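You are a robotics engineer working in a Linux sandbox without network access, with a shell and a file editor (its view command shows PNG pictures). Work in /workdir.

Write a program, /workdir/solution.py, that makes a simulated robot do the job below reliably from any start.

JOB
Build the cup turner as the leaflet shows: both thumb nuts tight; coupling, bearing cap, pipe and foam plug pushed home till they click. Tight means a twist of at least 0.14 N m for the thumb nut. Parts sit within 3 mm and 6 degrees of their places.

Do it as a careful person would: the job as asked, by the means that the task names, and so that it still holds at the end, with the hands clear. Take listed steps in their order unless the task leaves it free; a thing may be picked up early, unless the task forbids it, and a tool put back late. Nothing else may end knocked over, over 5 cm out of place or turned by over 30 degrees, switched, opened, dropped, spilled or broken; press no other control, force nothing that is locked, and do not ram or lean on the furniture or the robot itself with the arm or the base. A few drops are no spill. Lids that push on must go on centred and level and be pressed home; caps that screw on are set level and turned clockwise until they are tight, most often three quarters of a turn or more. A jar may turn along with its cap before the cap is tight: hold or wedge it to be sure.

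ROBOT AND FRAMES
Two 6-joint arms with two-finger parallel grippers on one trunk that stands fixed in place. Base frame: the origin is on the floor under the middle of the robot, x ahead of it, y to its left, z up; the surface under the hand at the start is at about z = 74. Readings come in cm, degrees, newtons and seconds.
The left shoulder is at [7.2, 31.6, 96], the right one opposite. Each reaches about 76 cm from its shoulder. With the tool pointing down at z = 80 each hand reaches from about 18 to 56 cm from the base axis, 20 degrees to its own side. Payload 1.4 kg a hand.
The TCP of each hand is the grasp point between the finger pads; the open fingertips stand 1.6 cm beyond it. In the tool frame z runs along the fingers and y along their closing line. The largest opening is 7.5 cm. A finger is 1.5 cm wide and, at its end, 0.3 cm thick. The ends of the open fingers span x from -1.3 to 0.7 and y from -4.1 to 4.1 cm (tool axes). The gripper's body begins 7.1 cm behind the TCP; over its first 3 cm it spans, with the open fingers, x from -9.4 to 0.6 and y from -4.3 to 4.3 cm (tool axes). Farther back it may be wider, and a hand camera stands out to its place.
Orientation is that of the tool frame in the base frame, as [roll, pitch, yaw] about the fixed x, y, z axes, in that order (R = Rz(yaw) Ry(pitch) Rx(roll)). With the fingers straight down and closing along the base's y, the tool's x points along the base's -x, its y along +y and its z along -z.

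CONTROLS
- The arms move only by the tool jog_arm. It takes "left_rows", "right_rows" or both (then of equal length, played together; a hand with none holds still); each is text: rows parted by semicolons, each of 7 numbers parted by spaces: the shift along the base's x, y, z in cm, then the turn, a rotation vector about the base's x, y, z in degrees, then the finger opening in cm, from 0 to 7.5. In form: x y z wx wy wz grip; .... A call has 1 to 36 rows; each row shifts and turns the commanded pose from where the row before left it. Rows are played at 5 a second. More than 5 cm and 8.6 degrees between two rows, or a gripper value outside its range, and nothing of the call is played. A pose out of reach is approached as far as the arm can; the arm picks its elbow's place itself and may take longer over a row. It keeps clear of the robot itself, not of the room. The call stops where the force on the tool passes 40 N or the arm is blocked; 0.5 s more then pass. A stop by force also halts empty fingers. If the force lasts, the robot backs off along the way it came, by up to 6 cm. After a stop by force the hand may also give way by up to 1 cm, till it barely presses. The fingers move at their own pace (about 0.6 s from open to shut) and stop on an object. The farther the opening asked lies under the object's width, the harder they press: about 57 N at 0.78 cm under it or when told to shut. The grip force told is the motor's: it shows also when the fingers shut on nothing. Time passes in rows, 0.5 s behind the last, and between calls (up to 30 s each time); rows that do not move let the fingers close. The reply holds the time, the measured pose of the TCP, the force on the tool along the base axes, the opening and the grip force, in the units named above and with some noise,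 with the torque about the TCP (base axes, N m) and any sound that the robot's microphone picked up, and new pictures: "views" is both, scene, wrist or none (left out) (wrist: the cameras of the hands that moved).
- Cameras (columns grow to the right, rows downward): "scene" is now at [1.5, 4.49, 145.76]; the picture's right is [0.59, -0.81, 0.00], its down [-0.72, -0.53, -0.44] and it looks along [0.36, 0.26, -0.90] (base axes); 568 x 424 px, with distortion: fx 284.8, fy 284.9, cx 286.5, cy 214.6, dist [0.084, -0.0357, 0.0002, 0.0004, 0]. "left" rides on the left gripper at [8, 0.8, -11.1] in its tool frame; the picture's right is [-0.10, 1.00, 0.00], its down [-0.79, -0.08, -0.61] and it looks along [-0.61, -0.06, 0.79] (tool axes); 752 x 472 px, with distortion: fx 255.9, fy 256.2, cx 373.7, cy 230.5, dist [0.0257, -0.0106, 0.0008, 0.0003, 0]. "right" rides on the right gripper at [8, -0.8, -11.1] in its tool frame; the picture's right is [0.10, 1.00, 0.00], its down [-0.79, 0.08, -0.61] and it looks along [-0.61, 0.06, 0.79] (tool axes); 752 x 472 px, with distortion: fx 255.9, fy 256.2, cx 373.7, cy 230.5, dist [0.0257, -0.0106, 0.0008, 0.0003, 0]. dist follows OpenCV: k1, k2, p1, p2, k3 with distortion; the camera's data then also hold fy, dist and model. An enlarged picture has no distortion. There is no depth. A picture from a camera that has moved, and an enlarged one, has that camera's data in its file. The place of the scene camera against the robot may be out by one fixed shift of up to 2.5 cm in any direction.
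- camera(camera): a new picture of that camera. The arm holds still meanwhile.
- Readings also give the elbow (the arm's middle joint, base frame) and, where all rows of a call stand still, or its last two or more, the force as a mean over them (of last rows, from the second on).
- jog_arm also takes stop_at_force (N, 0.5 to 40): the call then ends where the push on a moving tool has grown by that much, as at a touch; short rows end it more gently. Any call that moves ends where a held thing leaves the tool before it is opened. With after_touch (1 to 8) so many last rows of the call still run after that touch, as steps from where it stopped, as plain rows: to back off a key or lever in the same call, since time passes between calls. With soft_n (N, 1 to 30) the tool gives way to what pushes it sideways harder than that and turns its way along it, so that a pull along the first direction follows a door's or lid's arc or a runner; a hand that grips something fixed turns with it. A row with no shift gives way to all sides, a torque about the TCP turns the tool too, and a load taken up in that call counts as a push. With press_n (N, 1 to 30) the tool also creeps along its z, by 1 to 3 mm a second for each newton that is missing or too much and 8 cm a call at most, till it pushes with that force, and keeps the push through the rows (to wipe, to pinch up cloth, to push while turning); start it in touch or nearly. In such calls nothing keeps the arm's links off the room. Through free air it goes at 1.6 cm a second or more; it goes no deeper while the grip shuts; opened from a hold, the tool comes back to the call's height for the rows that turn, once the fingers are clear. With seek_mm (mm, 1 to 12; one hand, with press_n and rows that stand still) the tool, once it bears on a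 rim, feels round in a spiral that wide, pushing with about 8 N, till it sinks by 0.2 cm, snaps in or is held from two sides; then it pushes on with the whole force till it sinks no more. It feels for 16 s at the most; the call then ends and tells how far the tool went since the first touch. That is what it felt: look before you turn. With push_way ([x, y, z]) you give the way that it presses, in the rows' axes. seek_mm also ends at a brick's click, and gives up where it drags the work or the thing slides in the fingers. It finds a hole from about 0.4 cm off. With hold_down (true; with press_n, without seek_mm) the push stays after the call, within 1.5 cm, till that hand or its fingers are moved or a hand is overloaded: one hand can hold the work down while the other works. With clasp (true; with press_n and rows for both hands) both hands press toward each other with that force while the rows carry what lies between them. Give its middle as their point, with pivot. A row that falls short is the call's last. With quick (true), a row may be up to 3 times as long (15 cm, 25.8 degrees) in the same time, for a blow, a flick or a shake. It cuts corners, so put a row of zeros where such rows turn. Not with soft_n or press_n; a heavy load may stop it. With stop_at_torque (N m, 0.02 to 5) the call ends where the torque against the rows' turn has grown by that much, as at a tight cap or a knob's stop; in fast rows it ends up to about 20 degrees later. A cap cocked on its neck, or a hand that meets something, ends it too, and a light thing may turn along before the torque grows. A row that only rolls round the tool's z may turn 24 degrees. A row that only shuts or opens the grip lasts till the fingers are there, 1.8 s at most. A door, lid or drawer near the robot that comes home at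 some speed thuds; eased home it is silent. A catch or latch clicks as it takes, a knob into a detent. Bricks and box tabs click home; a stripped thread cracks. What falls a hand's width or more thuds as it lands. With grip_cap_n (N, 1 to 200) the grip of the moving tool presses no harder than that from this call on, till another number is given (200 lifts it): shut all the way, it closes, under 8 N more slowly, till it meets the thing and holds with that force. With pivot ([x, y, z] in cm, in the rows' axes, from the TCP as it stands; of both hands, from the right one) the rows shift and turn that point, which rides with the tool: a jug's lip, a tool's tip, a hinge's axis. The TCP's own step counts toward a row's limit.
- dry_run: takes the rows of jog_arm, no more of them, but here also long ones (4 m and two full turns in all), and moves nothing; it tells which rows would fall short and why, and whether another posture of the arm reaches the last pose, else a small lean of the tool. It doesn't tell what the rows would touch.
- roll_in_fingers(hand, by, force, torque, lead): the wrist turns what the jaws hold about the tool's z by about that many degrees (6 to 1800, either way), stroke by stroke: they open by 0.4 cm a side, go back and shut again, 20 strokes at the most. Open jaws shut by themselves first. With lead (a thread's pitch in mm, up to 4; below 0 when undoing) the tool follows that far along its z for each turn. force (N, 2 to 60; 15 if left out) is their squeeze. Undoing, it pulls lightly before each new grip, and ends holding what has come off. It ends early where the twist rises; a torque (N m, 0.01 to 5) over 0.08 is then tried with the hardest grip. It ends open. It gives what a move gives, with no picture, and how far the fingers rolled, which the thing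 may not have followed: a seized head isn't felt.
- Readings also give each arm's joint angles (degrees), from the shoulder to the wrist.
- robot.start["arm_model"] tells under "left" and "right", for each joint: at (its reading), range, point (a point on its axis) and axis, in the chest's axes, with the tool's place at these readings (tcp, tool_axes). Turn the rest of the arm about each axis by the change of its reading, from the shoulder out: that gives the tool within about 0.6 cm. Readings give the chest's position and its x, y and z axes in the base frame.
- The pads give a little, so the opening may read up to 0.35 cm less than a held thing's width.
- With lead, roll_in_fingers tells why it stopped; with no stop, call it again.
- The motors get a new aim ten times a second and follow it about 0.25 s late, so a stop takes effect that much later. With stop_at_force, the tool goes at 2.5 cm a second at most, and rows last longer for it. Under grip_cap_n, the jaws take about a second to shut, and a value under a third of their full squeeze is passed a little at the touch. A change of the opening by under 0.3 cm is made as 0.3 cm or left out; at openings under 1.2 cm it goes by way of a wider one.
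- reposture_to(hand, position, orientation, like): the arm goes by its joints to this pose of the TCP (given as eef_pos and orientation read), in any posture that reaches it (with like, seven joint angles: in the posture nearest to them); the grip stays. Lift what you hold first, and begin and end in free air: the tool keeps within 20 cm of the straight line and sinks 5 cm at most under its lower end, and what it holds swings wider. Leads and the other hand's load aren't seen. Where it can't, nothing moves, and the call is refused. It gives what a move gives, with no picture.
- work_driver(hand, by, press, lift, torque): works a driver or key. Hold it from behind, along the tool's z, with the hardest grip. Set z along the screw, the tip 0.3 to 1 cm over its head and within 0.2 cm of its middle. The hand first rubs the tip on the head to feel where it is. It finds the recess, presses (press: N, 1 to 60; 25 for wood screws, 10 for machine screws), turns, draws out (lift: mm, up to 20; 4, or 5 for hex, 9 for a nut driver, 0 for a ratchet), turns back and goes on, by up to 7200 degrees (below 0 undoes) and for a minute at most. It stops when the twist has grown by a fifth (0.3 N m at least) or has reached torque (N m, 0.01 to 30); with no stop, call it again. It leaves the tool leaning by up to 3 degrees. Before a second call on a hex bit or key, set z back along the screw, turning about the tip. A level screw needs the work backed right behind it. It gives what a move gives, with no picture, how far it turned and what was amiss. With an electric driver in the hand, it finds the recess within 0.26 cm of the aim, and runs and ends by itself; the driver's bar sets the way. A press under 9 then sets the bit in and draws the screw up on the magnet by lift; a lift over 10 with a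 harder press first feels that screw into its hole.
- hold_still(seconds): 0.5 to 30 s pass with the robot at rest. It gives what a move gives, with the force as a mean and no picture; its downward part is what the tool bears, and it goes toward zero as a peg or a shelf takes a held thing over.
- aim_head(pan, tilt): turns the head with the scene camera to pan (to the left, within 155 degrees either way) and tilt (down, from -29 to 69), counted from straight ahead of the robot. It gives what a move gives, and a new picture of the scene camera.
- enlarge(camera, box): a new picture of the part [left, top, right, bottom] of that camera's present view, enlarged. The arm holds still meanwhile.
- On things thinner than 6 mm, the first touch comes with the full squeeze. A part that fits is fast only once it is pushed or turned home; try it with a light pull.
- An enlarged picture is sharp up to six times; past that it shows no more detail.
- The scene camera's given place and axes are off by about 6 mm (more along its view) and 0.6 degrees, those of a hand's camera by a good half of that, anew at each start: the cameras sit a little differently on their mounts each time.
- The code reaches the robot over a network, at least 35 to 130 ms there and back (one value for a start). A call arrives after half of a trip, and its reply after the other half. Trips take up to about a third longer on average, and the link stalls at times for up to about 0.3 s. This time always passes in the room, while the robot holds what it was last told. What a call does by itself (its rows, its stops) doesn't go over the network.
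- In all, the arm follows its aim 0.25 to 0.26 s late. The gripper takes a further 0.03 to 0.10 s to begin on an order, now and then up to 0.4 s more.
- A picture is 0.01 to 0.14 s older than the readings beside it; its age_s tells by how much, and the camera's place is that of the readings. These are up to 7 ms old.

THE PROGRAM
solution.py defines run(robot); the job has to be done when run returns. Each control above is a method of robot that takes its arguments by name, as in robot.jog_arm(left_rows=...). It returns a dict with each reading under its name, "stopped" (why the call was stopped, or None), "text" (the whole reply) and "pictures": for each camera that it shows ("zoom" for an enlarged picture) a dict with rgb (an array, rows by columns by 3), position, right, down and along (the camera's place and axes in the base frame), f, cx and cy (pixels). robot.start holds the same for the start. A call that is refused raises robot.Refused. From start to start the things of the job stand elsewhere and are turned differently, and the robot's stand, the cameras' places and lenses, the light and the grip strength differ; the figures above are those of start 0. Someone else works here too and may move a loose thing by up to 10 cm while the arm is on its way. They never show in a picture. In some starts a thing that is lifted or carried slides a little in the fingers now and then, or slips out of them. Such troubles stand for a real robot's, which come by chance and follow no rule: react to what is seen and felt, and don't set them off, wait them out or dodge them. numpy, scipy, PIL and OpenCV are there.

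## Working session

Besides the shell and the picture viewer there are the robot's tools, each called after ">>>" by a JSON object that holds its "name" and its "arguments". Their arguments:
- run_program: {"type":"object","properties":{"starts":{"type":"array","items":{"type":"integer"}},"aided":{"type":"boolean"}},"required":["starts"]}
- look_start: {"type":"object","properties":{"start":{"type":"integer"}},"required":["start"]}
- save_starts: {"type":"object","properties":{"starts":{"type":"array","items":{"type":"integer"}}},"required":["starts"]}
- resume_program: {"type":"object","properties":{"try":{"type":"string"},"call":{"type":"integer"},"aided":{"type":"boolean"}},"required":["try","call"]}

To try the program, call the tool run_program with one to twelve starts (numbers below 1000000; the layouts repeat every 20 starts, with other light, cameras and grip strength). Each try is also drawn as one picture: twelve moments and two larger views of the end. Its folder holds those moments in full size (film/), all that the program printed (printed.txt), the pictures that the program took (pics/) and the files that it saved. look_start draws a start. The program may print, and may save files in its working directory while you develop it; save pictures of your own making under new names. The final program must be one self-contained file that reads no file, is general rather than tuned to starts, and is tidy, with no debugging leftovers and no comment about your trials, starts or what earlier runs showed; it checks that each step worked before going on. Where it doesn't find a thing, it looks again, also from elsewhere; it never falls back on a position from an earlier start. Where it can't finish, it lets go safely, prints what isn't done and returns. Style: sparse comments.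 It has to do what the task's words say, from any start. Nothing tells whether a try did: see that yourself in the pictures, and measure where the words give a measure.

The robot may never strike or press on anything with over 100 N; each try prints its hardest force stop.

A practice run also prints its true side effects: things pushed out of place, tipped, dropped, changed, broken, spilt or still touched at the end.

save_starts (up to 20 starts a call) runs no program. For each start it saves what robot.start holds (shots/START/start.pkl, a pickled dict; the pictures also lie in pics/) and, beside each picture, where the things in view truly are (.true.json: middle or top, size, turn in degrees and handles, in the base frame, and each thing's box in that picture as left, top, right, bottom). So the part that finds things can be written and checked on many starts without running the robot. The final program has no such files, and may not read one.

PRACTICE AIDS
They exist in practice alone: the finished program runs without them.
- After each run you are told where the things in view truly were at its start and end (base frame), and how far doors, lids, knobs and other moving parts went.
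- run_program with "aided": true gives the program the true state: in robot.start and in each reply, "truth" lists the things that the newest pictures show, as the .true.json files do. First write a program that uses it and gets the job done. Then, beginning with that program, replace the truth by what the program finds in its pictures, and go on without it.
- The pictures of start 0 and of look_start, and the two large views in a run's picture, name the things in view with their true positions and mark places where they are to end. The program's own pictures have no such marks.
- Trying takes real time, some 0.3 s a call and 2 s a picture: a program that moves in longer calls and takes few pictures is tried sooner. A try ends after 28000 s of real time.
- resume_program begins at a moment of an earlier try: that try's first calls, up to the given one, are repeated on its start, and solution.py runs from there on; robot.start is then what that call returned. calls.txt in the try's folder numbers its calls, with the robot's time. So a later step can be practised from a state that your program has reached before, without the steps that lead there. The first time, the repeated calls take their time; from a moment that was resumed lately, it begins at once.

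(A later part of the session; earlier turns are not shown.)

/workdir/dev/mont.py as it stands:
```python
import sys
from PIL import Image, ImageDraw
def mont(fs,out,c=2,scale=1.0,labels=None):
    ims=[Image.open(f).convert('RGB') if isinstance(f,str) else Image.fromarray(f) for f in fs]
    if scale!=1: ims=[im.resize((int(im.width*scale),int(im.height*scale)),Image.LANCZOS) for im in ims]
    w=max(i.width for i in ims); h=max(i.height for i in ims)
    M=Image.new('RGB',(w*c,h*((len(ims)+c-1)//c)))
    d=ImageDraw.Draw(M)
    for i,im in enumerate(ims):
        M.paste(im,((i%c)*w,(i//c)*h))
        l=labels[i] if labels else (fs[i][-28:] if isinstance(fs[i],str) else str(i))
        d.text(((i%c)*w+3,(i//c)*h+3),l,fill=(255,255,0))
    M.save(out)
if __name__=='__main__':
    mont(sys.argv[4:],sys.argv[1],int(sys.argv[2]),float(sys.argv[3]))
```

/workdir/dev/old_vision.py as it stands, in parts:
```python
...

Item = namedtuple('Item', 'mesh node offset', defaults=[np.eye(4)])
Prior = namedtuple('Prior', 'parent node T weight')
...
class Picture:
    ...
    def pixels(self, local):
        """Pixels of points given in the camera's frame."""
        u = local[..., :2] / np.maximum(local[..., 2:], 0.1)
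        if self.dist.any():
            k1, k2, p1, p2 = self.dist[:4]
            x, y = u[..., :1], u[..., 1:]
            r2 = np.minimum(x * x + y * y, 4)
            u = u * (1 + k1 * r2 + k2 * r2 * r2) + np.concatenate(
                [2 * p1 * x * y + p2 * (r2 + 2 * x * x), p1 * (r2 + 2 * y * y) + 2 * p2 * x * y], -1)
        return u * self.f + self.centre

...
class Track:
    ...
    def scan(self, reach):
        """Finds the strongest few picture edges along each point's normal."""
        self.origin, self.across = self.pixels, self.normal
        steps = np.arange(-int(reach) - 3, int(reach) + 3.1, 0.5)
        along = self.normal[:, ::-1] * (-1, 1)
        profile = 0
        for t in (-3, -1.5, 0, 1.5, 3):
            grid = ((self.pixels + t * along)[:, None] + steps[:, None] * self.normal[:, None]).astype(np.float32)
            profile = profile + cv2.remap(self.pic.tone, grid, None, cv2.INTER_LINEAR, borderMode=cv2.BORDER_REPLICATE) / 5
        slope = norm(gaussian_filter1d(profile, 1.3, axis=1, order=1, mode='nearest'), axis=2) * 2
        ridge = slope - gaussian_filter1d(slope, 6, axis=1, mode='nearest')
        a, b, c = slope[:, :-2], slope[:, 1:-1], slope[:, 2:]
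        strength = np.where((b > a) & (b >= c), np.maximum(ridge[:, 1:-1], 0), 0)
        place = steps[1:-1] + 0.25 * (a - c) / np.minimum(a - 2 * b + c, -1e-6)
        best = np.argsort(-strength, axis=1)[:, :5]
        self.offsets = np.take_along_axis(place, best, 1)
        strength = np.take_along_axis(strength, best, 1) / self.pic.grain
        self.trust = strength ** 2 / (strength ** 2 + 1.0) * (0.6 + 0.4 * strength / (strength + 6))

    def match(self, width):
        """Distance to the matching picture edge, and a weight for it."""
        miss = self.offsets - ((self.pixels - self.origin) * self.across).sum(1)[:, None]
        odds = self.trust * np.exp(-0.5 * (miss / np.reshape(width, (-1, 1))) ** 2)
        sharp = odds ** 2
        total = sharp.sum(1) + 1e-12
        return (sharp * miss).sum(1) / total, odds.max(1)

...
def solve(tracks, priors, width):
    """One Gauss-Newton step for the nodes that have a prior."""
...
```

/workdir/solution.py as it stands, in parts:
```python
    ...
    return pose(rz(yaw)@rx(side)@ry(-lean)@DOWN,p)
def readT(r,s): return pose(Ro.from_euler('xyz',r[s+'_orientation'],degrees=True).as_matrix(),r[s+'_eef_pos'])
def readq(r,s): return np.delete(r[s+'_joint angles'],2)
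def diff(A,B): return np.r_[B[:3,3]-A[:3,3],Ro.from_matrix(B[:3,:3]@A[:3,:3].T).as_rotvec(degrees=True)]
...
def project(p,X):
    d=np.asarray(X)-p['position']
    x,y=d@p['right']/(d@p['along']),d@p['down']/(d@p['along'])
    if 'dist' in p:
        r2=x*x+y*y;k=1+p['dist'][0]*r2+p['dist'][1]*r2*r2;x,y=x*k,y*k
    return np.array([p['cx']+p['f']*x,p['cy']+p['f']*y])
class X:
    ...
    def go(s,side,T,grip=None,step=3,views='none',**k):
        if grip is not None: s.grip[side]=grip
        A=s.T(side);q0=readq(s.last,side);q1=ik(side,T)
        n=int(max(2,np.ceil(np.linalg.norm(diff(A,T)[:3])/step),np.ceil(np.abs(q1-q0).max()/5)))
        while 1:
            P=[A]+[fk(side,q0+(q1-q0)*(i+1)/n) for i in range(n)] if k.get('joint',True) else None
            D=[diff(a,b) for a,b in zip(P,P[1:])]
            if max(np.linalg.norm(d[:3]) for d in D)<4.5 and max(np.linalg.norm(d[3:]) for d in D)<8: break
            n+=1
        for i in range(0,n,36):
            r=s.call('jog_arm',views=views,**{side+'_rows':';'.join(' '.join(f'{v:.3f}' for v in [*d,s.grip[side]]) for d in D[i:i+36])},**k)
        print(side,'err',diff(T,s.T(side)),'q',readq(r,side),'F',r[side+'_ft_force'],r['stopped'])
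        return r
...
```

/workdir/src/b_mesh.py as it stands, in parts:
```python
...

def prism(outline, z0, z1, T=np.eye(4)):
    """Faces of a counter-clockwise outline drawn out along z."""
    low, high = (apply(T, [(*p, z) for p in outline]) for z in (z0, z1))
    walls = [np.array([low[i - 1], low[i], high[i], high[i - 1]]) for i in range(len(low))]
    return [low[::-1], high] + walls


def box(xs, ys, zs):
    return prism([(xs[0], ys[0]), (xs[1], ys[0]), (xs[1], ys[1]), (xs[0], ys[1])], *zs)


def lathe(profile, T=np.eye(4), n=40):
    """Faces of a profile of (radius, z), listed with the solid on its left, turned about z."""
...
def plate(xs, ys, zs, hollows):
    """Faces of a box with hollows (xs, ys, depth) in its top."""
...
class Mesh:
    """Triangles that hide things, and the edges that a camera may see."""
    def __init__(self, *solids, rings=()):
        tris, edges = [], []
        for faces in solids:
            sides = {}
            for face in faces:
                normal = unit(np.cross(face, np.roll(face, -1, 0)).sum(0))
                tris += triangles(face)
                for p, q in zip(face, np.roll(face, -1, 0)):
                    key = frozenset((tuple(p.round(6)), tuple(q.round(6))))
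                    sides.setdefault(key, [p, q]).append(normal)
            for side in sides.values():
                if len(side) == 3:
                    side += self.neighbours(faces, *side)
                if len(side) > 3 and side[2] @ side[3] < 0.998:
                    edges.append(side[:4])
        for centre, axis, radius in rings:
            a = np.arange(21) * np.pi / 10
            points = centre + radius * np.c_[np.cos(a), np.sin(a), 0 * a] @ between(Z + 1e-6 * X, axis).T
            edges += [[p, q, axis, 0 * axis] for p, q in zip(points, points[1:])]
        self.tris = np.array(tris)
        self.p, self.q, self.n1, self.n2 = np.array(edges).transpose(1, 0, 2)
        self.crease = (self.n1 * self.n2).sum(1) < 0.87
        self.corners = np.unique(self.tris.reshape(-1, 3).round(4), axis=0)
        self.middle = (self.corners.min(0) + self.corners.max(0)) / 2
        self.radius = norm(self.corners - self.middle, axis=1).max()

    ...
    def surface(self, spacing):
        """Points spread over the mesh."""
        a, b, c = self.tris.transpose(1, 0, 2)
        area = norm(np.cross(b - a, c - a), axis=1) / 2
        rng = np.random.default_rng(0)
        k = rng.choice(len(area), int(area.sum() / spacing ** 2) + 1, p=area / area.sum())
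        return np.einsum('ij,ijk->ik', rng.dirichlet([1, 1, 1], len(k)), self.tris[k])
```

```bash
cd /workdir && cat > src/a_geom.py <<'E'
"""Builds the cup turner.

Models of the parts are fitted to the pictures. One Kalman filter holds the poses of all things together with the
errors of the arms and cameras, so a held part can be brought onto its place by sight.
Lengths are in cm, angles in degrees, and poses are 4x4 matrices.
"""
import itertools
from collections import namedtuple

import cv2
import numpy as np
from scipy.ndimage import gaussian_filter1d
from scipy.spatial.transform import Rotation

X, Y, Z = np.eye(3)
SAME = np.eye(4)
RAD = np.pi / 180
norm = np.linalg.norm
inv = np.linalg.inv


class Trouble(Exception):
    """A step did not work out."""


# ---------------------------------------------------------------- geometry

def unit(v):
    return np.asarray(v, float) / (norm(v, axis=-1, keepdims=True) + 1e-12)


def rot(vector):
    return cv2.Rodrigues(np.asarray(vector, float) * RAD)[0]


def pose(p=(0, 0, 0), R=np.eye(3)):
    T = np.eye(4)
    T[:3, 3], T[:3, :3] = p, R
    return T


def turn(vector):
    return pose(R=rot(vector))


def about(axis, degrees):
    """Turns about a coordinate axis, one for each angle."""
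    a = np.asarray(degrees) * RAD
    T = np.tile(SAME, a.shape + (1, 1))
    i, j = (axis + 1) % 3, (axis + 2) % 3
    T[..., i, i] = T[..., j, j] = np.cos(a)
    T[..., j, i], T[..., i, j] = np.sin(a), -np.sin(a)
    return T


def apply(T, points):
    return np.asarray(points, float) @ T[:3, :3].T + T[:3, 3]


def gap(A, B):
    """Shift and turn that lead from pose A to pose B, in their common axes."""
    return np.r_[B[:3, 3] - A[:3, 3], Rotation.from_matrix(B[:3, :3] @ A[:3, :3].T).as_rotvec(degrees=True)]


def nudged(T, step):
    return pose(T[:3, 3] + step[:3], rot(step[3:]) @ T[:3, :3])


def shifted(T, shift):
    T = T.copy()
    T[..., :3, 3] += shift
    return T


def angle(a, b):
    return np.arccos(np.clip((unit(a) * unit(b)).sum(-1), -1, 1)) / RAD


def between(a, b):
    """The smallest rotation that takes direction a to direction b."""
    axis = np.cross(a, b)
    if norm(axis) < 1e-9:
        axis = np.cross(a, np.eye(3)[np.argmin(np.abs(a))])
    return rot(unit(axis) * angle(a, b))


def heading(v):
    return np.arctan2(v[1], v[0]) / RAD


def wrap(a, period=360):
    return (a + period / 2) % period - period / 2


def skew(v):
    return np.array([[0, -v[2], v[1]], [v[2], 0, -v[0]], [-v[1], v[0], 0]])


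def spread(shift, turns):
    return np.r_[np.broadcast_to(shift, 3), np.broadcast_to(turns, 3)]
E
python - <<'E'
s=open('/workdir/src/b_mesh.py').read()
s=s.replace("T=np.eye(4)","T=SAME").replace("between(Z + 1e-6 * X, axis)","between(Z, axis)")
s+='''

Block = namedtuple('Block', 'T half round')


def block(xs, ys, zs):
    bounds = np.array([xs, ys, zs], float)
    return Block(pose(bounds.mean(1)), np.ptp(bounds, axis=1) / 2, False)


def rod(radius, z0, z1, T=SAME):
    return Block(T @ pose((0, 0, (z0 + z1) / 2)), np.array([radius, radius, (z1 - z0) / 2]), True)


def carried(blocks, T):
    return [Block(T @ b.T, b.half, b.round) for b in blocks]


class Solids:
    """Boxes and cylinders to keep clear of."""

    def __init__(self, blocks):
        self.back = inv(np.array([b.T for b in blocks]))
        self.half = np.array([b.half for b in blocks])
        self.round = np.array([b.round for b in blocks])

    def distances(self, points, which=slice(None)):
        back, half = self.back[which], self.half[which][:, None]
        local = np.abs(points @ back[:, :3, :3].transpose(0, 2, 1) + back[:, None, :3, 3])
        rods = self.round[which]
        local[rods, :, 0] = np.hypot(local[rods, :, 0], local[rods, :, 1])
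        local[rods, :, 1] = 0
        out = local - half
        return norm(np.maximum(out, 0), axis=2) + np.minimum(out.max(2), 0)

    def clearance(self, balls, enough=3.0):
        """Least distance to the balls, given as rows of centre and radius."""
        centres, radii = balls[:, :3], balls[:, 3]
        middle = centres.mean(0)
        near = self.distances(middle[None])[:, 0] < (norm(centres - middle, axis=1) + radii).max() + enough
        return min(enough, (self.distances(centres, near) - radii).min()) if near.any() else enough


def balls(points, radius):
    return np.c_[points, np.full(len(points), radius)]


def moved(T, rows):
    return np.c_[apply(T, rows[:, :3]), rows[:, 3]]
'''
s=s.replace('''        return np.einsum('ij,ijk->ik', rng.dirichlet([1, 1, 1], len(k)), self.tris[k])
''','''        faces = np.einsum('ij,ijk->ik', rng.dirichlet([1, 1, 1], len(k)), self.tris[k])
        edges = [np.linspace(p, q, int(2 * norm(q - p) / spacing) + 2)
                 for p, q in zip(self.p[self.crease], self.q[self.crease])]
        points = np.concatenate([self.corners] + edges + [faces])
        return points[np.unique(np.floor(points * 3 / spacing), axis=0, return_index=True)[1]]
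''').replace('"""Points spread over the mesh."""','"""Points spread over the faces, and more densely along the edges."""')
open('/workdir/src/b_mesh.py','w').write(s)
E
cat > src/c_parts.py <<'E'


# ---------------------------------------------------------------- the parts, each with x along the pipe and z up

LEVEL = pose(R=[[0, 0, 1], [1, 0, 0], [0, 1, 0]])
HALF_TURN = about(2, [0, 180])
ANY_ROLL = about(0, np.arange(0, 360, 15))
Grip = namedtuple('Grip', 'T width cost')


def grips(point, closing, width, depths=(0.5,), cost=0.0):
    """Tool poses all round a closing line; depths tell how far beyond the TCP that line lies."""
    start = pose(point, between(Y, closing))
    return [Grip(start @ T @ flip @ pose((0, 0, -depth)), width, cost + 0.6 * k)
            for T in about(1, np.arange(0, 360, 15)) for flip in HALF_TURN for k, depth in enumerate(depths)]


def rest(up, height):
    return pose((0, 0, height), between(up, Z))


class Shape:
    """twins: turns that change nothing. rests: the ways it can lie on a flat top."""

    def __init__(self, mesh, blocks, rests, holds=(), twins=(SAME,), colour=None):
        self.mesh, self.blocks, self.rests, self.colour = mesh, blocks, rests, colour
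        self.grips, self.twins = list(holds), np.array(twins)
        self.balls = balls(mesh.surface(max(1.0, mesh.radius / 4)), 0.0)


def upright(thickness, top, radius, mouth, stud, stud_top):
    half = [(2.3, -1.5), (2.5, -1.3), (2.5, 0), (5, 0), (5, top - 0.4), (4.6, top), (radius + mouth, top),
            (radius, top - mouth)]
    arc = [(radius * np.cos(a), 7.5 - radius * np.sin(a)) for a in np.linspace(0, np.pi, 13)]
    xs, pin = (-thickness / 2, thickness / 2), [(0, top - 0.3), (0.3, top - 0.3), (0.3, stud_top - 0.08),
                                                (0.22, stud_top), (0, stud_top)]
    mesh = Mesh(prism(half + arc + [(-y, z) for y, z in half[::-1]], *xs, LEVEL),
                *[lathe(pin, pose((0, y, 0)), 16) for y in (-stud, stud)])
    blocks = [block(xs, (-2.5, 2.5), (-1.5, 0)), block(xs, (-5, 5), (0, 7.5 - radius))]
    for s in (-1, 1):
        blocks += [block(xs, (s * radius, s * 5), (0, top)), rod(0.3, top, stud_top, pose((0, s * stud, 0)))]
    prong = (radius + 5) / 2
    holds = grips((0, prong - 0.3, 6.5), X, thickness) + grips((0, prong, 7.5), X, thickness, cost=0.5)
    holds += grips((0, 0, 4.6), X, thickness, cost=-0.5) + grips((0, prong, 8.2), Y, 5 - radius, (0.7,), 3)
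    return Shape(mesh, blocks, [rest(X, thickness / 2), rest(Y, 5)], holds, HALF_TURN, 'wood')


def beam(width, length, height, holes, top_radius, low_radius, colour):
    size = [(-v / 2, v / 2) for v in (width, length, height)]
    rings = [(np.array([0, y, s * height / 2]), s * Z, r)
             for y in (-holes, holes) for s, r in ((1, top_radius), (-1, low_radius))]
    holds = grips((0, 0, 0), X, width, (1.1, 1.4)) + grips((0, 0, 0), Z, height, (1.1, 1.4), 1)
    for axis, size_across in ((X, width), (Z, height)):
        holds += grips((0, 0.27 * length, 0), axis, size_across, (1.1, 1.4), 2.5)
    return Shape(Mesh(box(*size), rings=rings), [block(*size)],
                 [rest(Z, height / 2), rest(X, width / 2), rest(-Z, height / 2)], holds, HALF_TURN, colour)


def make_base():
    hollows = [((-12.45, -10.55), (-2.55, 2.55), 1.7), ((-1.15, 0.15), (-2.55, 2.55), 1.7),
               ((2.89, 14.09), (-2.92, 2.92), 0.4)]
    blocks = [block((-15, 15), (s * 2.9, s * 6), (0, 2.1)) for s in (-1, 1)]
    for x0, x1, top in ((-15, -12.45, 2.1), (-12.45, -10.55, 0.4), (-10.55, 2.89, 2.1), (2.89, 15, 1.7)):
        blocks.append(block((x0, x1), (-3, 3), (0, top)))
    return Shape(Mesh(plate((-15, 15), (-6, 6), (0.3, 2.1), hollows)), blocks, [SAME], colour='wood')


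def make_motor():
    body = [(0, -1.2), (2.7, -1.2), (2.7, -1.03), (2.46, -1.03), (2.46, 1.16), (0, 1.16)]
    shaft = [(0, 1), (0.35, 1), (0.35, 2.7), (0.25, 2.8), (0, 2.8)]
    ears = [((0.99, 1.16), ys, (-0.58, 0.58)) for ys in ((2.42, 3.3), (-3.3, -2.42))]
    mesh = Mesh(lathe(body, LEVEL), lathe(shaft, LEVEL, 20), *[box(*ear) for ear in ears])
    blocks = [rod(2.46, -1.2, 1.16, LEVEL), rod(2.7, -1.2, -1.03, LEVEL), rod(0.35, 1, 2.8, LEVEL)]
    holds = grips((-0.02, 0, 1.5), X, 2.36, (0.6, 0.9)) + grips((-0.2, 0, 0), Z, 5.4, (0.8,), 3)
    rests = [pose((0, 0, 2.55), rot(6 * Y) @ rot(roll * X)) for roll in (0, -45, 45)] + [rest(X, 1.2)]
    return Shape(mesh, blocks + [block(*ear) for ear in ears], rests, holds, about(0, [0, 180]))


def make_nut():
    profile = [(0, -0.65), (0.68, -0.65), (0.68, -0.2), (0.97, -0.2), (1.05, -0.12), (1.05, 0.57), (0.97, 0.65),
               (0, 0.65)]
    mesh = Mesh(lathe(profile), rings=[(0.65 * Z, Z, 0.32), (-0.65 * Z, -Z, 0.38)])
    return Shape(mesh, [rod(1.05, -0.2, 0.65), rod(0.68, -0.65, 0)], [rest(Z, 0.65), rest(-Z, 0.65), rest(X, 1.05)],
                 grips((0, 0, 0.22), Y, 2.1, (0.85, 1.15)), about(2, np.arange(0, 360, 15)), 'gold')


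def make_coupling():
    profile = [(0, -0.6), (0.37, -0.6), (0.37, -1.65), (0.52, -1.8), (1.25, -1.8), (1.35, -1.7), (1.35, 1.8),
               (1.25, 1.8), (1.1, 1.65), (1.1, 0), (0, 0)]
    return Shape(Mesh(lathe(profile, LEVEL)), [rod(1.35, -1.8, 1.8, LEVEL)],
                 [rest(Z, 1.35), rest(X, 1.8), rest(-X, 1.8)], grips((0.3, 0, 0), Y, 2.7, (0.6, 0.9)), ANY_ROLL)


def make_bush():
    half = [(1.14, -0.76), (1.29, -0.91), (1.8, -0.91), (1.8, -0.66), (1.45, -0.66)]
    profile = half + [(r, -z) for r, z in half[::-1]] + half[:1]
    holds = grips((0, 0, 0.9), X, 1.82) + grips((0, 0, 0), Y, 3.6, (0.9,), 3)
    return Shape(Mesh(lathe(profile, LEVEL)), [rod(1.8, -0.91, 0.91, LEVEL)], [rest(Z, 1.8), rest(X, 0.91)], holds,
                 [a @ b for a in ANY_ROLL for b in HALF_TURN], 'black')


def make_pipe():
    profile = [(0.8, -10), (0.97, -10), (1.07, -9.9), (1.07, 9.9), (0.97, 10), (0.8, 10), (0.8, -10)]
    band = [(1.02, 3.65), (1.075, 3.65), (1.075, 5.65), (1.02, 5.65)]
    holds = grips((3.6, 0, 0), Y, 2.14, (0.7, 1.0)) + grips((6, 0, 0), Y, 2.14, (0.7, 1.0), 1)
    return Shape(Mesh(lathe(profile, LEVEL, 28), lathe(band, LEVEL, 28)), [rod(1.07, -10, 10, LEVEL)],
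                 [rest(Z, 1.07)], holds, ANY_ROLL, 'blue')


def make_foam():
    profile = [(0, 1), (1.09, 1), (1.09, -2.6), (1.29, -2.8), (2.7, -2.8), (2.9, -2.6), (2.9, 1.6), (2.4, 2.8),
               (0, 2.8)]
    return Shape(Mesh(lathe(profile, LEVEL)), [rod(2.9, -2.8, 2.8, LEVEL)], [rest(Z, 2.9), rest(X, 2.8), rest(-X, 2.8)],
                 grips((0, 0, 0), Y, 5.8, (0.3,)), ANY_ROLL, 'green')


def make_tray():
    size = (-5.5, 5.5), (-2.8, 2.8), (-0.9, 0.9)
    holds = grips((0, 0, 0.2), Y, 5.6, (0.9, 1.2)) + grips((3, 0, 0.2), Y, 5.6, (0.9, 1.2), 1.5)
    holds += grips((0, 1.8, 0), Z, 1.8, cost=3)
    return Shape(Mesh(plate(*size, [((-5.2, 5.2), (-2.5, 2.5), 1.45)])), [block(*size)],
                 [rest(Z, 0.9), rest(-Z, 0.9), rest(Y, 2.8)], holds, HALF_TURN, 'pink')


def make_slab(xs, ys, zs, T=SAME):
    return Shape(Mesh([apply(T, face) for face in box(xs, ys, zs)]), carried([block(xs, ys, zs)], T), [SAME])


def make_shapes():
    board, nut = make_slab((-12, 12), (-14, 14), (0, 1.8)), make_nut()
    return {
        'base': make_base(), 'motor board': board, 'pipe board': board,
        'leaflet': make_slab((-24, 24), (0, 0.1), (0, 30.5), turn(-29 * X)),
        'motor upright': upright(1.8, 9.85, 2.53, 0.2, 3.7, 12.05),
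        'pipe upright': upright(1.2, 9.0, 1.5, 0.1, 3.0, 10.0),
        'drip tray': make_tray(), 'motor': make_motor(), 'clamp bar': beam(1.8, 10, 1.2, 3.7, 0.36, 0.36, 'brown'),
        'first nut': nut, 'second nut': nut, 'coupling': make_coupling(), 'bush': make_bush(),
        'bearing cap': beam(1.2, 8, 1.4, 3.0, 0.31, 0.41, 'red'), 'pipe': make_pipe(), 'foam plug': make_foam(),
    }
E
cat > src/d_vision.py <<'E'


# ---------------------------------------------------------------- pictures

class Node:
    """A pose, relative to a parent, that pictures may correct."""

    def __init__(self, parent=None, local=SAME):
        self.parent, self.local, self.slot = parent, local, None

    @property
    def T(self):
        return self.local if self.parent is None else self.parent.T @ self.local

    def estimate(self):
        return self.local

    def correct(self, estimate, step):
        self.local = nudged(estimate, step)

    def twists(self):
        """The shift at the origin and the turn that each of the node's unknowns causes."""
        R = np.eye(3) if self.parent is None else self.parent.T[:3, :3]
        return np.block([[R, skew(self.T[:3, 3]) @ R * RAD], [np.zeros((3, 3)), R]])


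Item = namedtuple('Item', 'mesh node offset', defaults=[SAME])


def camera_pose(data):
    return pose(data['position'], Rotation.from_matrix(np.c_[data['right'], data['down'], data['along']]).as_matrix())


class Picture:
    def __init__(self, data, node):
        self.node, self.rgb = node, np.ascontiguousarray(data['rgb'])
        self.size = np.array(self.rgb.shape[1::-1])
        self.f = np.array([data['f'], data.get('fy', data['f'])])
        self.centre = np.array([data['cx'], data['cy']]) - 0.5
        self.dist = np.asarray(data.get('dist', np.zeros(5)))
        self.tone = cv2.GaussianBlur(np.sqrt(self.rgb.astype(np.float32) + 12) * 20, (0, 0), 0.7)
        rough = cv2.Laplacian(self.tone, cv2.CV_32F)
        self.grain = max(0.35, 0.69 * float(np.median(norm(rough[::3, ::3], axis=2))))

    def pixels(self, local):
        """Pixels of points given in the camera's frame."""
        u = local[..., :2] / np.maximum(local[..., 2:], 0.1)
        if self.dist.any():
            k1, k2, p1, p2 = self.dist[:4]
            x, y = u[..., :1], u[..., 1:]
            r2 = np.minimum(x * x + y * y, 3)
            u = u * (1 + k1 * r2 + k2 * r2 * r2) + np.concatenate(
                [2 * p1 * x * y + p2 * (r2 + 2 * x * x), p1 * (r2 + 2 * y * y) + 2 * p2 * x * y], -1)
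        return u * self.f + self.centre

    def project(self, points):
        return self.pixels(apply(inv(self.node.T), points))

    def on_level(self, pixel, z):
        u = (np.asarray(pixel) - self.centre) / self.f
        for _ in range(4):
            u = u + (pixel - self.pixels(np.r_[u, 1])) / self.f
        ray, eye = self.node.T[:3, :3] @ np.r_[u, 1], self.node.T[:3, 3]
        return eye + ray * (z - eye[2]) / ray[2]

    def inside(self, pixels, border=0):
        return ((pixels >= border) & (pixels <= self.size - 1 - border)).all(-1)

    def edge_maps(self, shrink):
        """The picture's edges, sorted into eight directions and a little widened."""
        tone = cv2.resize(self.tone, None, fx=1 / shrink, fy=1 / shrink, interpolation=cv2.INTER_AREA)
        gx, gy = (cv2.Sobel(tone, cv2.CV_32F, *d) / 8 for d in ((1, 0), (0, 1)))
        xx, xy, yy = (gx * gx).sum(2), (gx * gy).sum(2), (gy * gy).sum(2)
        size, way = np.sqrt(xx + yy), 0.5 * np.arctan2(2 * xy, xx - yy)
        trust = edge_trust(np.maximum(size - cv2.GaussianBlur(size, (0, 0), 1.6), 0) / self.grain)
        maps = []
        for k in range(8):
            m = cv2.dilate((trust * np.cos(way - k * np.pi / 8) ** 12).astype(np.float32), np.ones((3, 3), np.uint8))
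            m = cv2.GaussianBlur(m, (0, 0), 0.9)
            maps.append(m - 0.7 * cv2.blur(m, (21, 21)))
        return maps


def edge_trust(strength):
    return strength ** 2 / (strength ** 2 + 1) * (0.6 + 0.4 * strength / (strength + 6))


def shift_scores(maps, pixels, layers, reach):
    """Mean value of the maps under the pixels, for every shift of up to reach."""
    h, w = maps[0].shape
    total = np.zeros((2 * reach + 1,) * 2, np.float32)
    for (x, y), k in zip(np.round(pixels).astype(int).tolist(), layers):
        x0, x1, y0, y1 = max(x - reach, 0), min(x + reach + 1, w), max(y - reach, 0), min(y + reach + 1, h)
        if x0 < x1 and y0 < y1:
            total[y0 - y + reach:y1 - y + reach, x0 - x + reach:x1 - x + reach] += maps[k][y0:y1, x0:x1]
    return total / max(len(pixels), 1)


def peak(scores):
    row, column = np.unravel_index(scores.argmax(), scores.shape)
    return scores[row, column], np.array([column, row]) - len(scores) // 2


def hidden(eye, items, points):
    """Which points, given in the frame of the camera at eye, lie behind the items."""
    rays, back, behind = unit(points).astype(np.float32), inv(eye), np.zeros(len(points), bool)
    for item in items:
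        T = back @ item.node.T @ item.offset
        near = np.flatnonzero(~behind & (norm(np.cross(rays, apply(T, item.mesh.middle)), axis=1) < item.mesh.radius))
        if not len(near):
            continue
        a, b, c = apply(T, item.mesh.tris).transpose(1, 0, 2)
        normal = np.cross(b - a, c - a)
        height = (normal * a).sum(1)
        a, b, c, normal, height = (v[height < 0] for v in (a, b, c, normal, height))
        hit = True
        for side in (np.cross(a, b), np.cross(b, c), np.cross(c, a)):
            hit = hit & (rays[near] @ unit(side).T.astype(np.float32) < -2e-6)
        i, j = np.nonzero(hit)
        reach = height[j] / np.minimum((rays[near[i]] * normal[j]).sum(1), -1e-12)
        behind[near[i[reach < norm(points[near[i]], axis=1) - 0.08]]] = True
    return behind


class Track:
    """The points on one item's visible edges in one picture, and the picture's edges near them."""

    def __init__(self, pic, item, others, spacing=6.0):
        self.pic, self.item, self.spacing = pic, item, spacing
        mesh, T = item.mesh, inv(pic.node.T) @ item.node.T @ item.offset
        view = unit(inv(T)[:3, 3] - (mesh.p + mesh.q) / 2)
        f1, f2 = (mesh.n1 * view).sum(1), (mesh.n2 * view).sum(1)
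        p, q = apply(T, mesh.p), apply(T, mesh.q)
        shown = np.flatnonzero(((f1 * f2 < 0) | mesh.crease & (np.maximum(f1, f2) > 0.02))
                               & (np.maximum(p, q)[:, 2] > 2))
        length = np.minimum(norm(pic.pixels(q[shown]) - pic.pixels(p[shown]), axis=1), 2000)
        ends = np.cumsum(length)
        at = np.arange(spacing / 2, ends[-1] if len(ends) else 0, spacing)
        k = np.searchsorted(ends, at)
        way = (mesh.q - mesh.p)[shown[k]]
        local = mesh.q[shown[k]] - ((ends[k] - at) / length[k])[:, None] * way
        points = apply(T, local)
        keep = pic.inside(pic.pixels(points), 4) & (norm(points[:, :2], axis=1) < 1.7 * points[:, 2] - 1)
        keep[keep] = ~hidden(pic.node.T, [item] + [o for o in others if o is not item], points[keep])
        self.local, self.way, self.count = local[keep], unit(way[keep]), int(keep.sum())
        self.locate()

    def locate(self):
        T = self.item.node.T @ self.item.offset
        self.points = apply(T, self.local)
        self.pixels = self.pic.project(self.points)
        along = unit(self.pic.project(self.points + 0.02 * self.way @ T[:3, :3].T) - self.pixels)
        self.normal = along[:, ::-1] * (1, -1)
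        self.scale = self.pic.f[0] / apply(inv(self.pic.node.T), self.points)[:, 2]

    def layers(self):
        return (np.round(np.arctan2(self.normal[:, 1], self.normal[:, 0]) * 8 / np.pi).astype(int) % 8).tolist()

    def scan(self, reach):
        """Finds the strongest few picture edges along each point's normal."""
        self.origin, self.across = self.pixels, self.normal
        steps = np.arange(-int(reach) - 3, int(reach) + 3.1, 0.5)
        along = self.normal[:, ::-1] * (-1, 1)
        profile = 0
        for t in (-3, -1.5, 0, 1.5, 3):
            grid = ((self.pixels + t * along)[:, None] + steps[:, None] * self.normal[:, None]).astype(np.float32)
            profile += cv2.remap(self.pic.tone, grid, None, cv2.INTER_LINEAR, borderMode=cv2.BORDER_REPLICATE) / 5
        slope = norm(gaussian_filter1d(profile, 1.3, axis=1, order=1, mode='nearest'), axis=2) * 2
        ridge = slope - gaussian_filter1d(slope, 6, axis=1, mode='nearest')
        a, b, c = slope[:, :-2], slope[:, 1:-1], slope[:, 2:]
        strength = np.where((b > a) & (b >= c), np.maximum(ridge[:, 1:-1], 0), 0)
        place = steps[1:-1] + 0.25 * (a - c) / np.minimum(a - 2 * b + c, -1e-6)
        best = np.argsort(-strength, axis=1)[:, :5]
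        self.offsets = np.take_along_axis(place, best, 1)
        self.trust = edge_trust(np.take_along_axis(strength, best, 1) / self.pic.grain)

    def match(self, width):
        """Distance to the matching picture edge, and a weight for it."""
        miss = self.offsets - ((self.pixels - self.origin) * self.across).sum(1)[:, None]
        odds = self.trust * np.exp(-0.5 * (miss / np.maximum(width, 0.022 * self.scale)[:, None]) ** 2)
        return (odds ** 2 * miss).sum(1) / ((odds ** 2).sum(1) + 1e-12), odds.max(1)

    def slopes(self):
        """How the pixels move as the item shifts and turns about the middle of the points."""
        ahead = self.pic.project(self.points[:, None] + 0.001 * np.eye(3))
        shift = (ahead - self.pixels[:, None]).transpose(0, 2, 1) / 0.001
        return np.concatenate([shift, np.cross((self.points - self.points.mean(0))[:, None], shift) * RAD], 2)

    def evidence(self, width):
        """Normal equations of that shift and turn; one picture is trusted only so far."""
        miss, weight = self.match(width)
        w = np.sqrt(weight) / (2 * np.hypot(0.3 + 0.25 * width, 0.008 * self.scale))
        J = np.einsum('ijk,ij->ik', self.slopes(), self.across) * w[:, None]
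        sight = self.points.mean(0) - self.pic.node.T[:3, 3]
        floor = np.diag(spread(0.012, 0.1) ** 2)
        floor[:3, :3] += np.outer(sight, sight) * 0.002 ** 2
        soften = inv(np.eye(6) + J.T @ J @ floor)
        return soften @ J.T @ J, soften @ J.T @ (miss * w)


def agreement(tracks, node=None):
    """How well the points found picture edges, from 0 to about 0.9, and how many points there are."""
    odds = np.concatenate([np.zeros(0)] + [t.match(1.1)[1] for t in tracks if node in (None, t.item.node)])
    return (float(odds.mean()) if len(odds) else 0.0), len(odds)


# ---------------------------------------------------------------- what is known

class Belief:
    """The joint covariance of all nodes, and its update by pictures."""

    def __init__(self):
        self.nodes, self.P = [], np.zeros((0, 0))
        self.random = np.random.default_rng(1)

    def reset(self, node, sigma):
        if node.slot is None:
            node.slot = np.arange(len(sigma)) + len(self.P)
            self.nodes.append(node)
            self.P = np.pad(self.P, (0, len(sigma)))
        self.P[node.slot], self.P[:, node.slot] = 0, 0
        self.loosen(node, sigma)

    def loosen(self, node, sigma):
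        self.P[node.slot, node.slot] += np.square(sigma)

    def fade(self, slots, keep, sigma):
        self.P[slots] *= keep
        self.P[:, slots] *= keep
        self.P[slots, slots] += (1 - keep ** 2) * np.square(sigma)

    def state(self):
        return [n.estimate() for n in self.nodes], self.P.copy()

    def restore(self, state, step=None):
        step = np.zeros(len(self.P)) if step is None else step
        for node, estimate in zip(self.nodes, state[0]):
            node.correct(estimate, step[node.slot])
        self.P = state[1].copy()

    def slopes(self, node, other, point):
        """How the unknowns shift a point of node, and turn node, against the other node."""
        J = np.zeros((6, len(self.P)))
        for link, sign in ((node, 1), (other, -1)):
            while link is not None:
                if link.slot is not None:
                    J[:, link.slot] += sign * link.twists()
                link = link.parent
        J[:3] -= skew(point) @ J[3:] * RAD
        return J

    def track_slopes(self, track):
        return self.slopes(track.item.node, track.pic.node, track.points.mean(0))

    def blur(self, track):
        """How far off the track may be, in pixels."""
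        J, S = self.track_slopes(track), track.slopes()
        return float(np.sqrt(((S @ (J @ self.P @ J.T)) * S).sum((1, 2)).mean()))

    def fit(self, pic, items, others, reach, step=None):
        """Draws the items' edges onto those of the picture; returns the tracks."""
        before, size, caps = self.state(), len(self.P), {}
        step = np.zeros(size) if step is None else step
        self.restore(before, step)
        while True:
            tracks = [t for t in (Track(pic, item, others) for item in items) if t.count > 2]
            for t in tracks:
                t.cap = caps.setdefault(id(t.item), 1 + 1.5 * self.blur(t))
                t.scan(1.3 * min(reach, 2 * t.cap))
            for share in (0.6, 0.48, 0.38, 0.3):
                H, g = np.zeros((size, size)), np.zeros(size)
                for t in tracks:
                    J, (h, pull) = self.track_slopes(t), t.evidence(min(max(reach * share, 0.9), t.cap))
                    H += J.T @ h @ J
                    g += J.T @ pull
                narrowed = np.linalg.solve(np.eye(size) + before[1] @ H, before[1])
                step = narrowed @ (g + H @ step)
                self.restore(before, step)
                for t in tracks:
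                    t.locate()
            if reach <= 3:
                self.P = (narrowed + narrowed.T) / 2
                return tracks
            reach = max(3, reach * 0.42)

    def leads(self, pic, tracks, tries):
        """Starting points for a fit, from a coarse search over what the covariance allows."""
        J = np.concatenate([t.slopes() @ self.track_slopes(t) for t in tracks])
        pixels, layers = np.concatenate([t.pixels for t in tracks]), sum((t.layers() for t in tracks), [])
        values, vectors = np.linalg.eigh(self.P)
        root = vectors * np.sqrt(np.maximum(values, 0))
        moves = J @ root
        reach = min(2.6 * norm(moves.mean(0), axis=1).max(), 170)
        shrink = int(np.clip(reach / 22, 1, 4))
        maps, found = pic.edge_maps(shrink), []
        for k in range(tries):
            bend = moves @ self.random.normal(size=len(root)) * (k > 0)
            bend -= bend.mean(0)
            score, shift = peak(shift_scores(maps, (pixels + bend + 0.5) / shrink - 0.5, layers, int(reach / shrink) + 2))
            found.append((score, bend + shift * shrink))
        kept = []
        for _, move in sorted(found, key=lambda f: -f[0]):
            if len(kept) < 3 and all(norm(move - other, axis=1).mean() > 4 * shrink for other in kept):
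                kept.append(move)
        A = moves.reshape(-1, len(root)) / shrink / 3
        return [root @ np.linalg.solve(A.T @ A + np.eye(len(root)), A.T @ move.ravel() / shrink / 3) for move in kept]
E
cat > src/e_arm.py <<'E'


# ---------------------------------------------------------------- the arms

LOW, HIGH = np.array([-148, -88, 2, -88, 2, -118]), np.array([173, 118, 175, 88, 178, 118])
TOOL = pose((4.4, 0, 16.64))
FRICTION = np.array([0.15, 0.5, 0.5, 0.62, 0.4, 0.36])
SLACK = np.array([0.05, 0.07, 0.09, 0.12, 0.12, 0.15])
WIDEST = 7.5
# Cross-sections of a finger: z, x of the back edge, and y of the inner and outer face
FINGER = [(1.28, -0.45, -0.03, 0.24), (0.98, -0.75, -0.02, 0.37), (0.08, -1.77, 0.03, 0.53), (-1.12, -2.81, 0.1, 0.72),
          (-2.32, -3.86, 0.16, 1.19), (-3.92, -5.5, 0.24, 1.85), (-5, -9.2, 0.3, 2.28), (-5.52, -9.2, 0.33, 2.49),
          (-6.3, -9.2, 0.37, 2.47)]


def finger(sign):
    rings = []
    for z, back, inner, outer in FINGER[::-1]:
        front = 0.52 if z > 1 else 0.63 - 0.01 * z
        rings.append(np.array([(back, inner, z), (front, inner, z), (front, outer, z), (back, outer, z)]))
    faces = [rings[0][::-1], rings[-1]]
    faces += [np.array([p[i - 1], p[i], q[i], q[i - 1]]) for p, q in zip(rings, rings[1:]) for i in range(4)]
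    return Mesh([(face * (1, sign, 1))[::sign] for face in faces])


class Arm(Node):
    """The true pose of a TCP. Its unknowns are the joints' offsets, their sag, and their slack of the moment."""

    def __init__(self, robot, side, belief):
        super().__init__()
        self.robot, self.side, self.belief = robot, side, belief
        self.sign = s = -1 if side == 'left' else 1
        self.shoulder = np.array([6, -30 * s, 96])
        self.joints = [(self.shoulder, 2, s, 0), ((2, 0, 0), 1, 1, 0), ((0, 0, 26.4), 1, 1, 0),
                       ((-6, 0, 24.5), 1, 1, 0), ((0, 0, 7.4), 0, s, 90), ((0, 0, 0), 2, s, 0)]
        self.errors, self.friction = np.zeros(15), FRICTION.copy()
        self.q, self.held, self.order = None, None, WIDEST
        belief.reset(self, np.r_[1.6, 1.6, 1.6, 2.5, 2.5, 3.2, 0.6, 0.6, 0.6, SLACK])
        self.read(robot.start)
        self.aim = self.q
        mount = camera_pose({'position': (8, -0.8 * s, -11.1), 'right': (0.098 * s, 0.995, 0),
                             'down': (-0.786, 0.0775 * s, -0.613), 'along': (-0.61, 0.06 * s, 0.79)})
        self.camera = Node(self, mount)
        belief.reset(self.camera, spread(0.32, 0.3))
        self.fingers = {k: finger(k) for k in (1, -1)}
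        self.finger_balls = {k: balls(mesh.surface(1.3), 0.0) for k, mesh in self.fingers.items()}
        for rows in self.finger_balls.values():
            rows[:, 3] = np.clip(-0.1 * rows[:, 2], 0, None)
        self.body_blocks = [block((-9.5, 0.9), (-4.7, 4.7), (-9.3, -6.3)), rod(3.2, -21, -9, pose((-4.4, 0, 0))),
                            block((-2, 8), (-1.2, 1.2), (-15.5, -11.5))]
        self.body_blocks += carried([block((-1.6, 1.6), (-1.6, 1.6), (-3, 0))], mount)
        self.body = Mesh(box((-9.5, 0.9), (-4.9, 4.9), (-9.3, -6.35)), box((-7.4, -1.4), (-3, 3), (-21, -9)))
        self.body_balls = np.concatenate([
            balls(Mesh(box((-9.2, 0.6), (-4.4, 4.4), (-9, -6.6))).surface(2.6), 0.8),
            balls([(-4.4, 0, z) for z in (-11, -14, -17)], 4.2), balls(apply(mount, [(0, 0, -1.3)]), 2.9),
            balls([(x, 0, -13.5) for x in (1, 3.5, 6)], 1.8)])
        # Links as (joint, from, to, radius)
        self.links = [(1, (0, 0, 8), (0, 0, 26.4), 5.5), (2, (-4, 0, 0), (-6, 0, 24.5), 4.8),
                      (3, (0, 0, 0), (0, 0, 7.4), 4.5), (3, (0, 0, 7.4), (-6.5, 0, 7.4), 4.2)]

    def frames(self, q):
        T, out = SAME, []
        for k, (offset, axis, sign, zero) in enumerate(self.joints):
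            T = T @ shifted(about(axis, sign * (q[..., k] - zero)), offset)
            out.append(T)
        return out

    def forward(self, q):
        return self.frames(q)[-1] @ TOOL

    def inverse(self, T):
        """Joint angles for tool poses; not a number where the pose is too far."""
        wrist = T @ inv(TOOL)
        x, y, z = np.moveaxis(wrist[..., :3, 3] - self.shoulder, -1, 0)
        swing = np.arctan2(y, x) / RAD
        M = about(2, -swing) @ wrist
        pitch = np.arctan2(M[..., 0, 2], M[..., 2, 2]) % (2 * np.pi)
        u, v, forearm = np.hypot(x, y) - 2 - 7.4 * np.sin(pitch), z - 7.4 * np.cos(pitch), np.hypot(6, 24.5)
        cosine = (u * u + v * v - 26.4 ** 2 - forearm ** 2) / (2 * 26.4 * forearm)
        bend = np.arccos(np.where(np.abs(cosine) < 1, cosine, np.nan))
        upper = (np.arctan2(u, v) - np.arctan2(forearm * np.sin(bend), 26.4 + forearm * np.cos(bend))) / RAD
        elbow = (bend + np.arctan2(6, 24.5)) / RAD
        return np.stack([self.sign * swing, upper, elbow, pitch / RAD - upper - elbow,
                         90 - self.sign * np.arcsin(np.clip(M[..., 1, 2], -1, 1)) / RAD,
                         self.sign * np.arctan2(M[..., 1, 0], M[..., 1, 1]) / RAD], -1)

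    def error_slopes(self, q):
        """How the unknowns add to the joint readings; sag goes with each joint's lever."""
        levers = np.sin(np.cumsum(q[..., 1:4], -1) * RAD) * (1.0, 0.9, 0.7)
        S = np.tile(np.c_[np.eye(6), np.zeros((6, 3)), np.eye(6)], q.shape[:-1] + (1, 1))
        S[..., [1, 2, 3], [6, 7, 8]] = np.cumsum(levers[..., ::-1], -1)[..., ::-1] - (1.5, 0.9, 0.1)
        return S

    def true(self, q):
        return q + self.error_slopes(q) @ self.errors

    def readings_for(self, T):
        true = self.inverse(T)
        return true - self.error_slopes(true - self.errors[:6]) @ self.errors

    def ease(self, T):
        """How far the joints stay from their limits, and the elbow from being straight."""
        q = self.readings_for(T)
        return np.nan_to_num(np.minimum(np.minimum(q - LOW, HIGH - q).min(-1), q[..., 2] - 26), nan=-99)

    def estimate(self):
        return self.errors

    def correct(self, estimate, step):
        self.errors = estimate + step
        self.local = self.forward(self.true(self.q))

    def twists(self):
        columns = []
        for T, (_, axis, sign, _) in zip(self.frames(self.true(self.q)), self.joints):
            columns.append(np.r_[np.cross(T[:3, 3], T[:3, axis]) * RAD, T[:3, axis]] * sign)
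        return np.array(columns).T @ self.error_slopes(self.q)

    def read(self, reply):
        R = Rotation.from_euler('xyz', reply[self.side + '_orientation'], degrees=True).as_matrix()
        q = self.inverse(pose(reply[self.side + '_eef_pos'], R))
        if np.isnan(q).any():
            q = np.delete(reply[self.side + '_joint angles'], 2)
        keep = 1 if self.q is None else np.exp(-norm(q - self.q) / 25)
        self.belief.fade(self.slot[9:], keep, SLACK)
        self.q, self.opening = q, reply[self.side + '_gripper_width']
        self.force = np.array(reply[self.side + '_ft_force'])
        self.correct(self.errors * np.r_[np.ones(9), np.full(6, keep)], 0)

    def finger_items(self):
        return [Item(mesh, self, pose((0, k * self.opening / 2, 0))) for k, mesh in self.fingers.items()]

    def hand_balls(self, opening):
        fingers = [rows + (0, k * opening / 2, 0, 0) for k, rows in self.finger_balls.items()]
        return np.concatenate(fingers + [self.body_balls])

    def link_balls(self, q):
        frames = self.frames(q)
        return np.concatenate([balls(apply(frames[k], np.linspace(a, b, int(norm(np.subtract(a, b)) / 5) + 2)), r)
                               for k, a, b, r in self.links])

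    def blocks(self, q=None, opening=None):
        frames = self.frames(self.true(self.q if q is None else q))
        half, hand = (self.opening if opening is None else opening) / 2, list(self.body_blocks)
        for k in (1, -1):
            for upper, lower in zip(FINGER[:1] + FINGER[2:6], FINGER[2:6] + FINGER[-1:]):
                hand.append(block((lower[1], 0.7), (k * half, k * (half + lower[3])), (lower[0], upper[0])))
        out = carried(hand, frames[-1] @ TOOL)
        for k, a, b, r in self.links:
            way = np.subtract(b, a)
            out.append(rod(r - 0.7, -3, norm(way) + 3, frames[k] @ pose(a, between(Z, way))))
        return out

    def line(self, T, pace=1.0, start=None):
        """Joint readings along a straight move to the pose T, in steps of about pace."""
        start = self.T if start is None else start
        step = gap(start, T)
        n = int(max(norm(step[:3]), norm(step[3:]) / 2.5) / pace) + 1
        return self.readings_for(np.array([nudged(start, step * (k + 1) / n) for k in range(n)]))

    def aims(self, path):
        """Commands for a path of joint readings, each joint led by its friction; and the way each joint last went."""
        last, lead, way, out = self.q, self.aim - self.q, np.zeros(6), []
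        for q in path:
            moves = np.abs(q - last) > 0.015
            way = np.where(moves, np.sign(q - last), way)
            last = np.where(moves, q, last)
            out.append(last + np.where(way == 0, lead, way * self.friction))
        return out, way

    def rows(self, aims):
        out, last = [], self.aim
        for aim in aims:
            step = gap(self.forward(last), self.forward(aim))
            n = int(max(norm(step[:3]) / 4.6, norm(step[3:]) / 8)) + 1
            poses = self.forward(np.linspace(last, aim, n + 1))
            out += [' '.join(f'{v:.4f}' for v in (*gap(a, b), self.order)) for a, b in zip(poses, poses[1:])]
            last = aim
        return out
E
cat > dev/build.py <<'E'
import sys,glob
src=''.join(open(f).read() for f in sorted(glob.glob('/workdir/src/*.py')))
for f in sys.argv[1:]:
    if '=' in f: src+='\n'+f+'\n'
    else: src+='\n\n'+open('/workdir/dev/'+f+'.py').read()
compile(src,'solution.py','exec')
open('/workdir/solution.py','w').write(src)
print(len(src.splitlines()),'lines')
E
cat > dev/lib.py <<'E'
import sys,glob,pickle,time,json
sys.path.insert(0,'/workdir/dev')
for _f in sorted(glob.glob('/workdir/src/*.py')): exec(compile(open(_f).read(),_f,'exec'))
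from mont import mont
np.set_printoptions(precision=2,suppress=True,linewidth=170)
E
cat > /tmp/c4.py <<'E'
exec(open('/workdir/dev/lib.py').read())
t=time.time();S=make_shapes();print(time.time()-t,{k:(len(v.balls),len(v.grips),len(v.mesh.tris)) for k,v in S.items()})
class R: start=pickle.load(open('/workdir/shots/0/start.pkl','rb'))
b=Belief()
for s in('left','right'):
    a=Arm(R,s,b);print(a.q,R.start[s+'_joint angles'],gap(a.camera.T,camera_pose(R.start['pictures'][s])),len(a.hand_balls(3)),len(a.link_balls(a.q)))
    T0=a.T;J=b.slopes(a,None,T0[:3,3]);st=np.zeros(len(b.P));st[a.slot]=np.random.randn(15)*.1;b.restore(b.state(),st);print(gap(T0,a.T),J@st,a.readings_for(a.T)-a.q)
E
python /tmp/c4.py
```

```text
1.3067116737365723 {'base': (184, 0, 100), 'motor board': (149, 0, 12), 'pipe board': (149, 0, 12), 'leaflet': (120, 0, 12), 'motor upright': (218, 192, 304), 'pipe upright': (231, 192, 304), 'drip tray': (236, 240, 36), 'motor': (240, 144, 464), 'clamp bar': (135, 384, 12), 'first nut': (101, 96, 480), 'second nut': (101, 96, 480), 'coupling': (201, 96, 720), 'bush': (270, 96, 800), 'bearing cap': (139, 384, 12), 'pipe': (79, 192, 504), 'foam plug': (389, 48, 560)}
[-54.68  22.48  80.94  75.5   91.26 -54.49] [-54.7, 22.5, 0.0, 81.0, 75.4, 91.3, -54.5] [-0.01 -0.02 -0.02  0.08  0.04 -0.01] 462 17
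[-0.01 -0.06 -0.04 -0.12  0.13 -0.14] [-0.01 -0.06 -0.04 -0.12  0.13 -0.14] [ 0.  0. -0.  0.  0.  0.]
[46.37 21.69 75.32 82.12 89.31 46.08] [46.4, 21.7, 0.0, 75.3, 82.1, 89.3, 46.0] [-0.19 -0.07 -0.06  0.03  0.07 -0.03] 462 17
[-0.07 -0.06 -0.31 -0.57  0.44  0.03] [-0.07 -0.06 -0.31 -0.57  0.44  0.03] [ 0. -0. -0. -0.  0.  0.]
```

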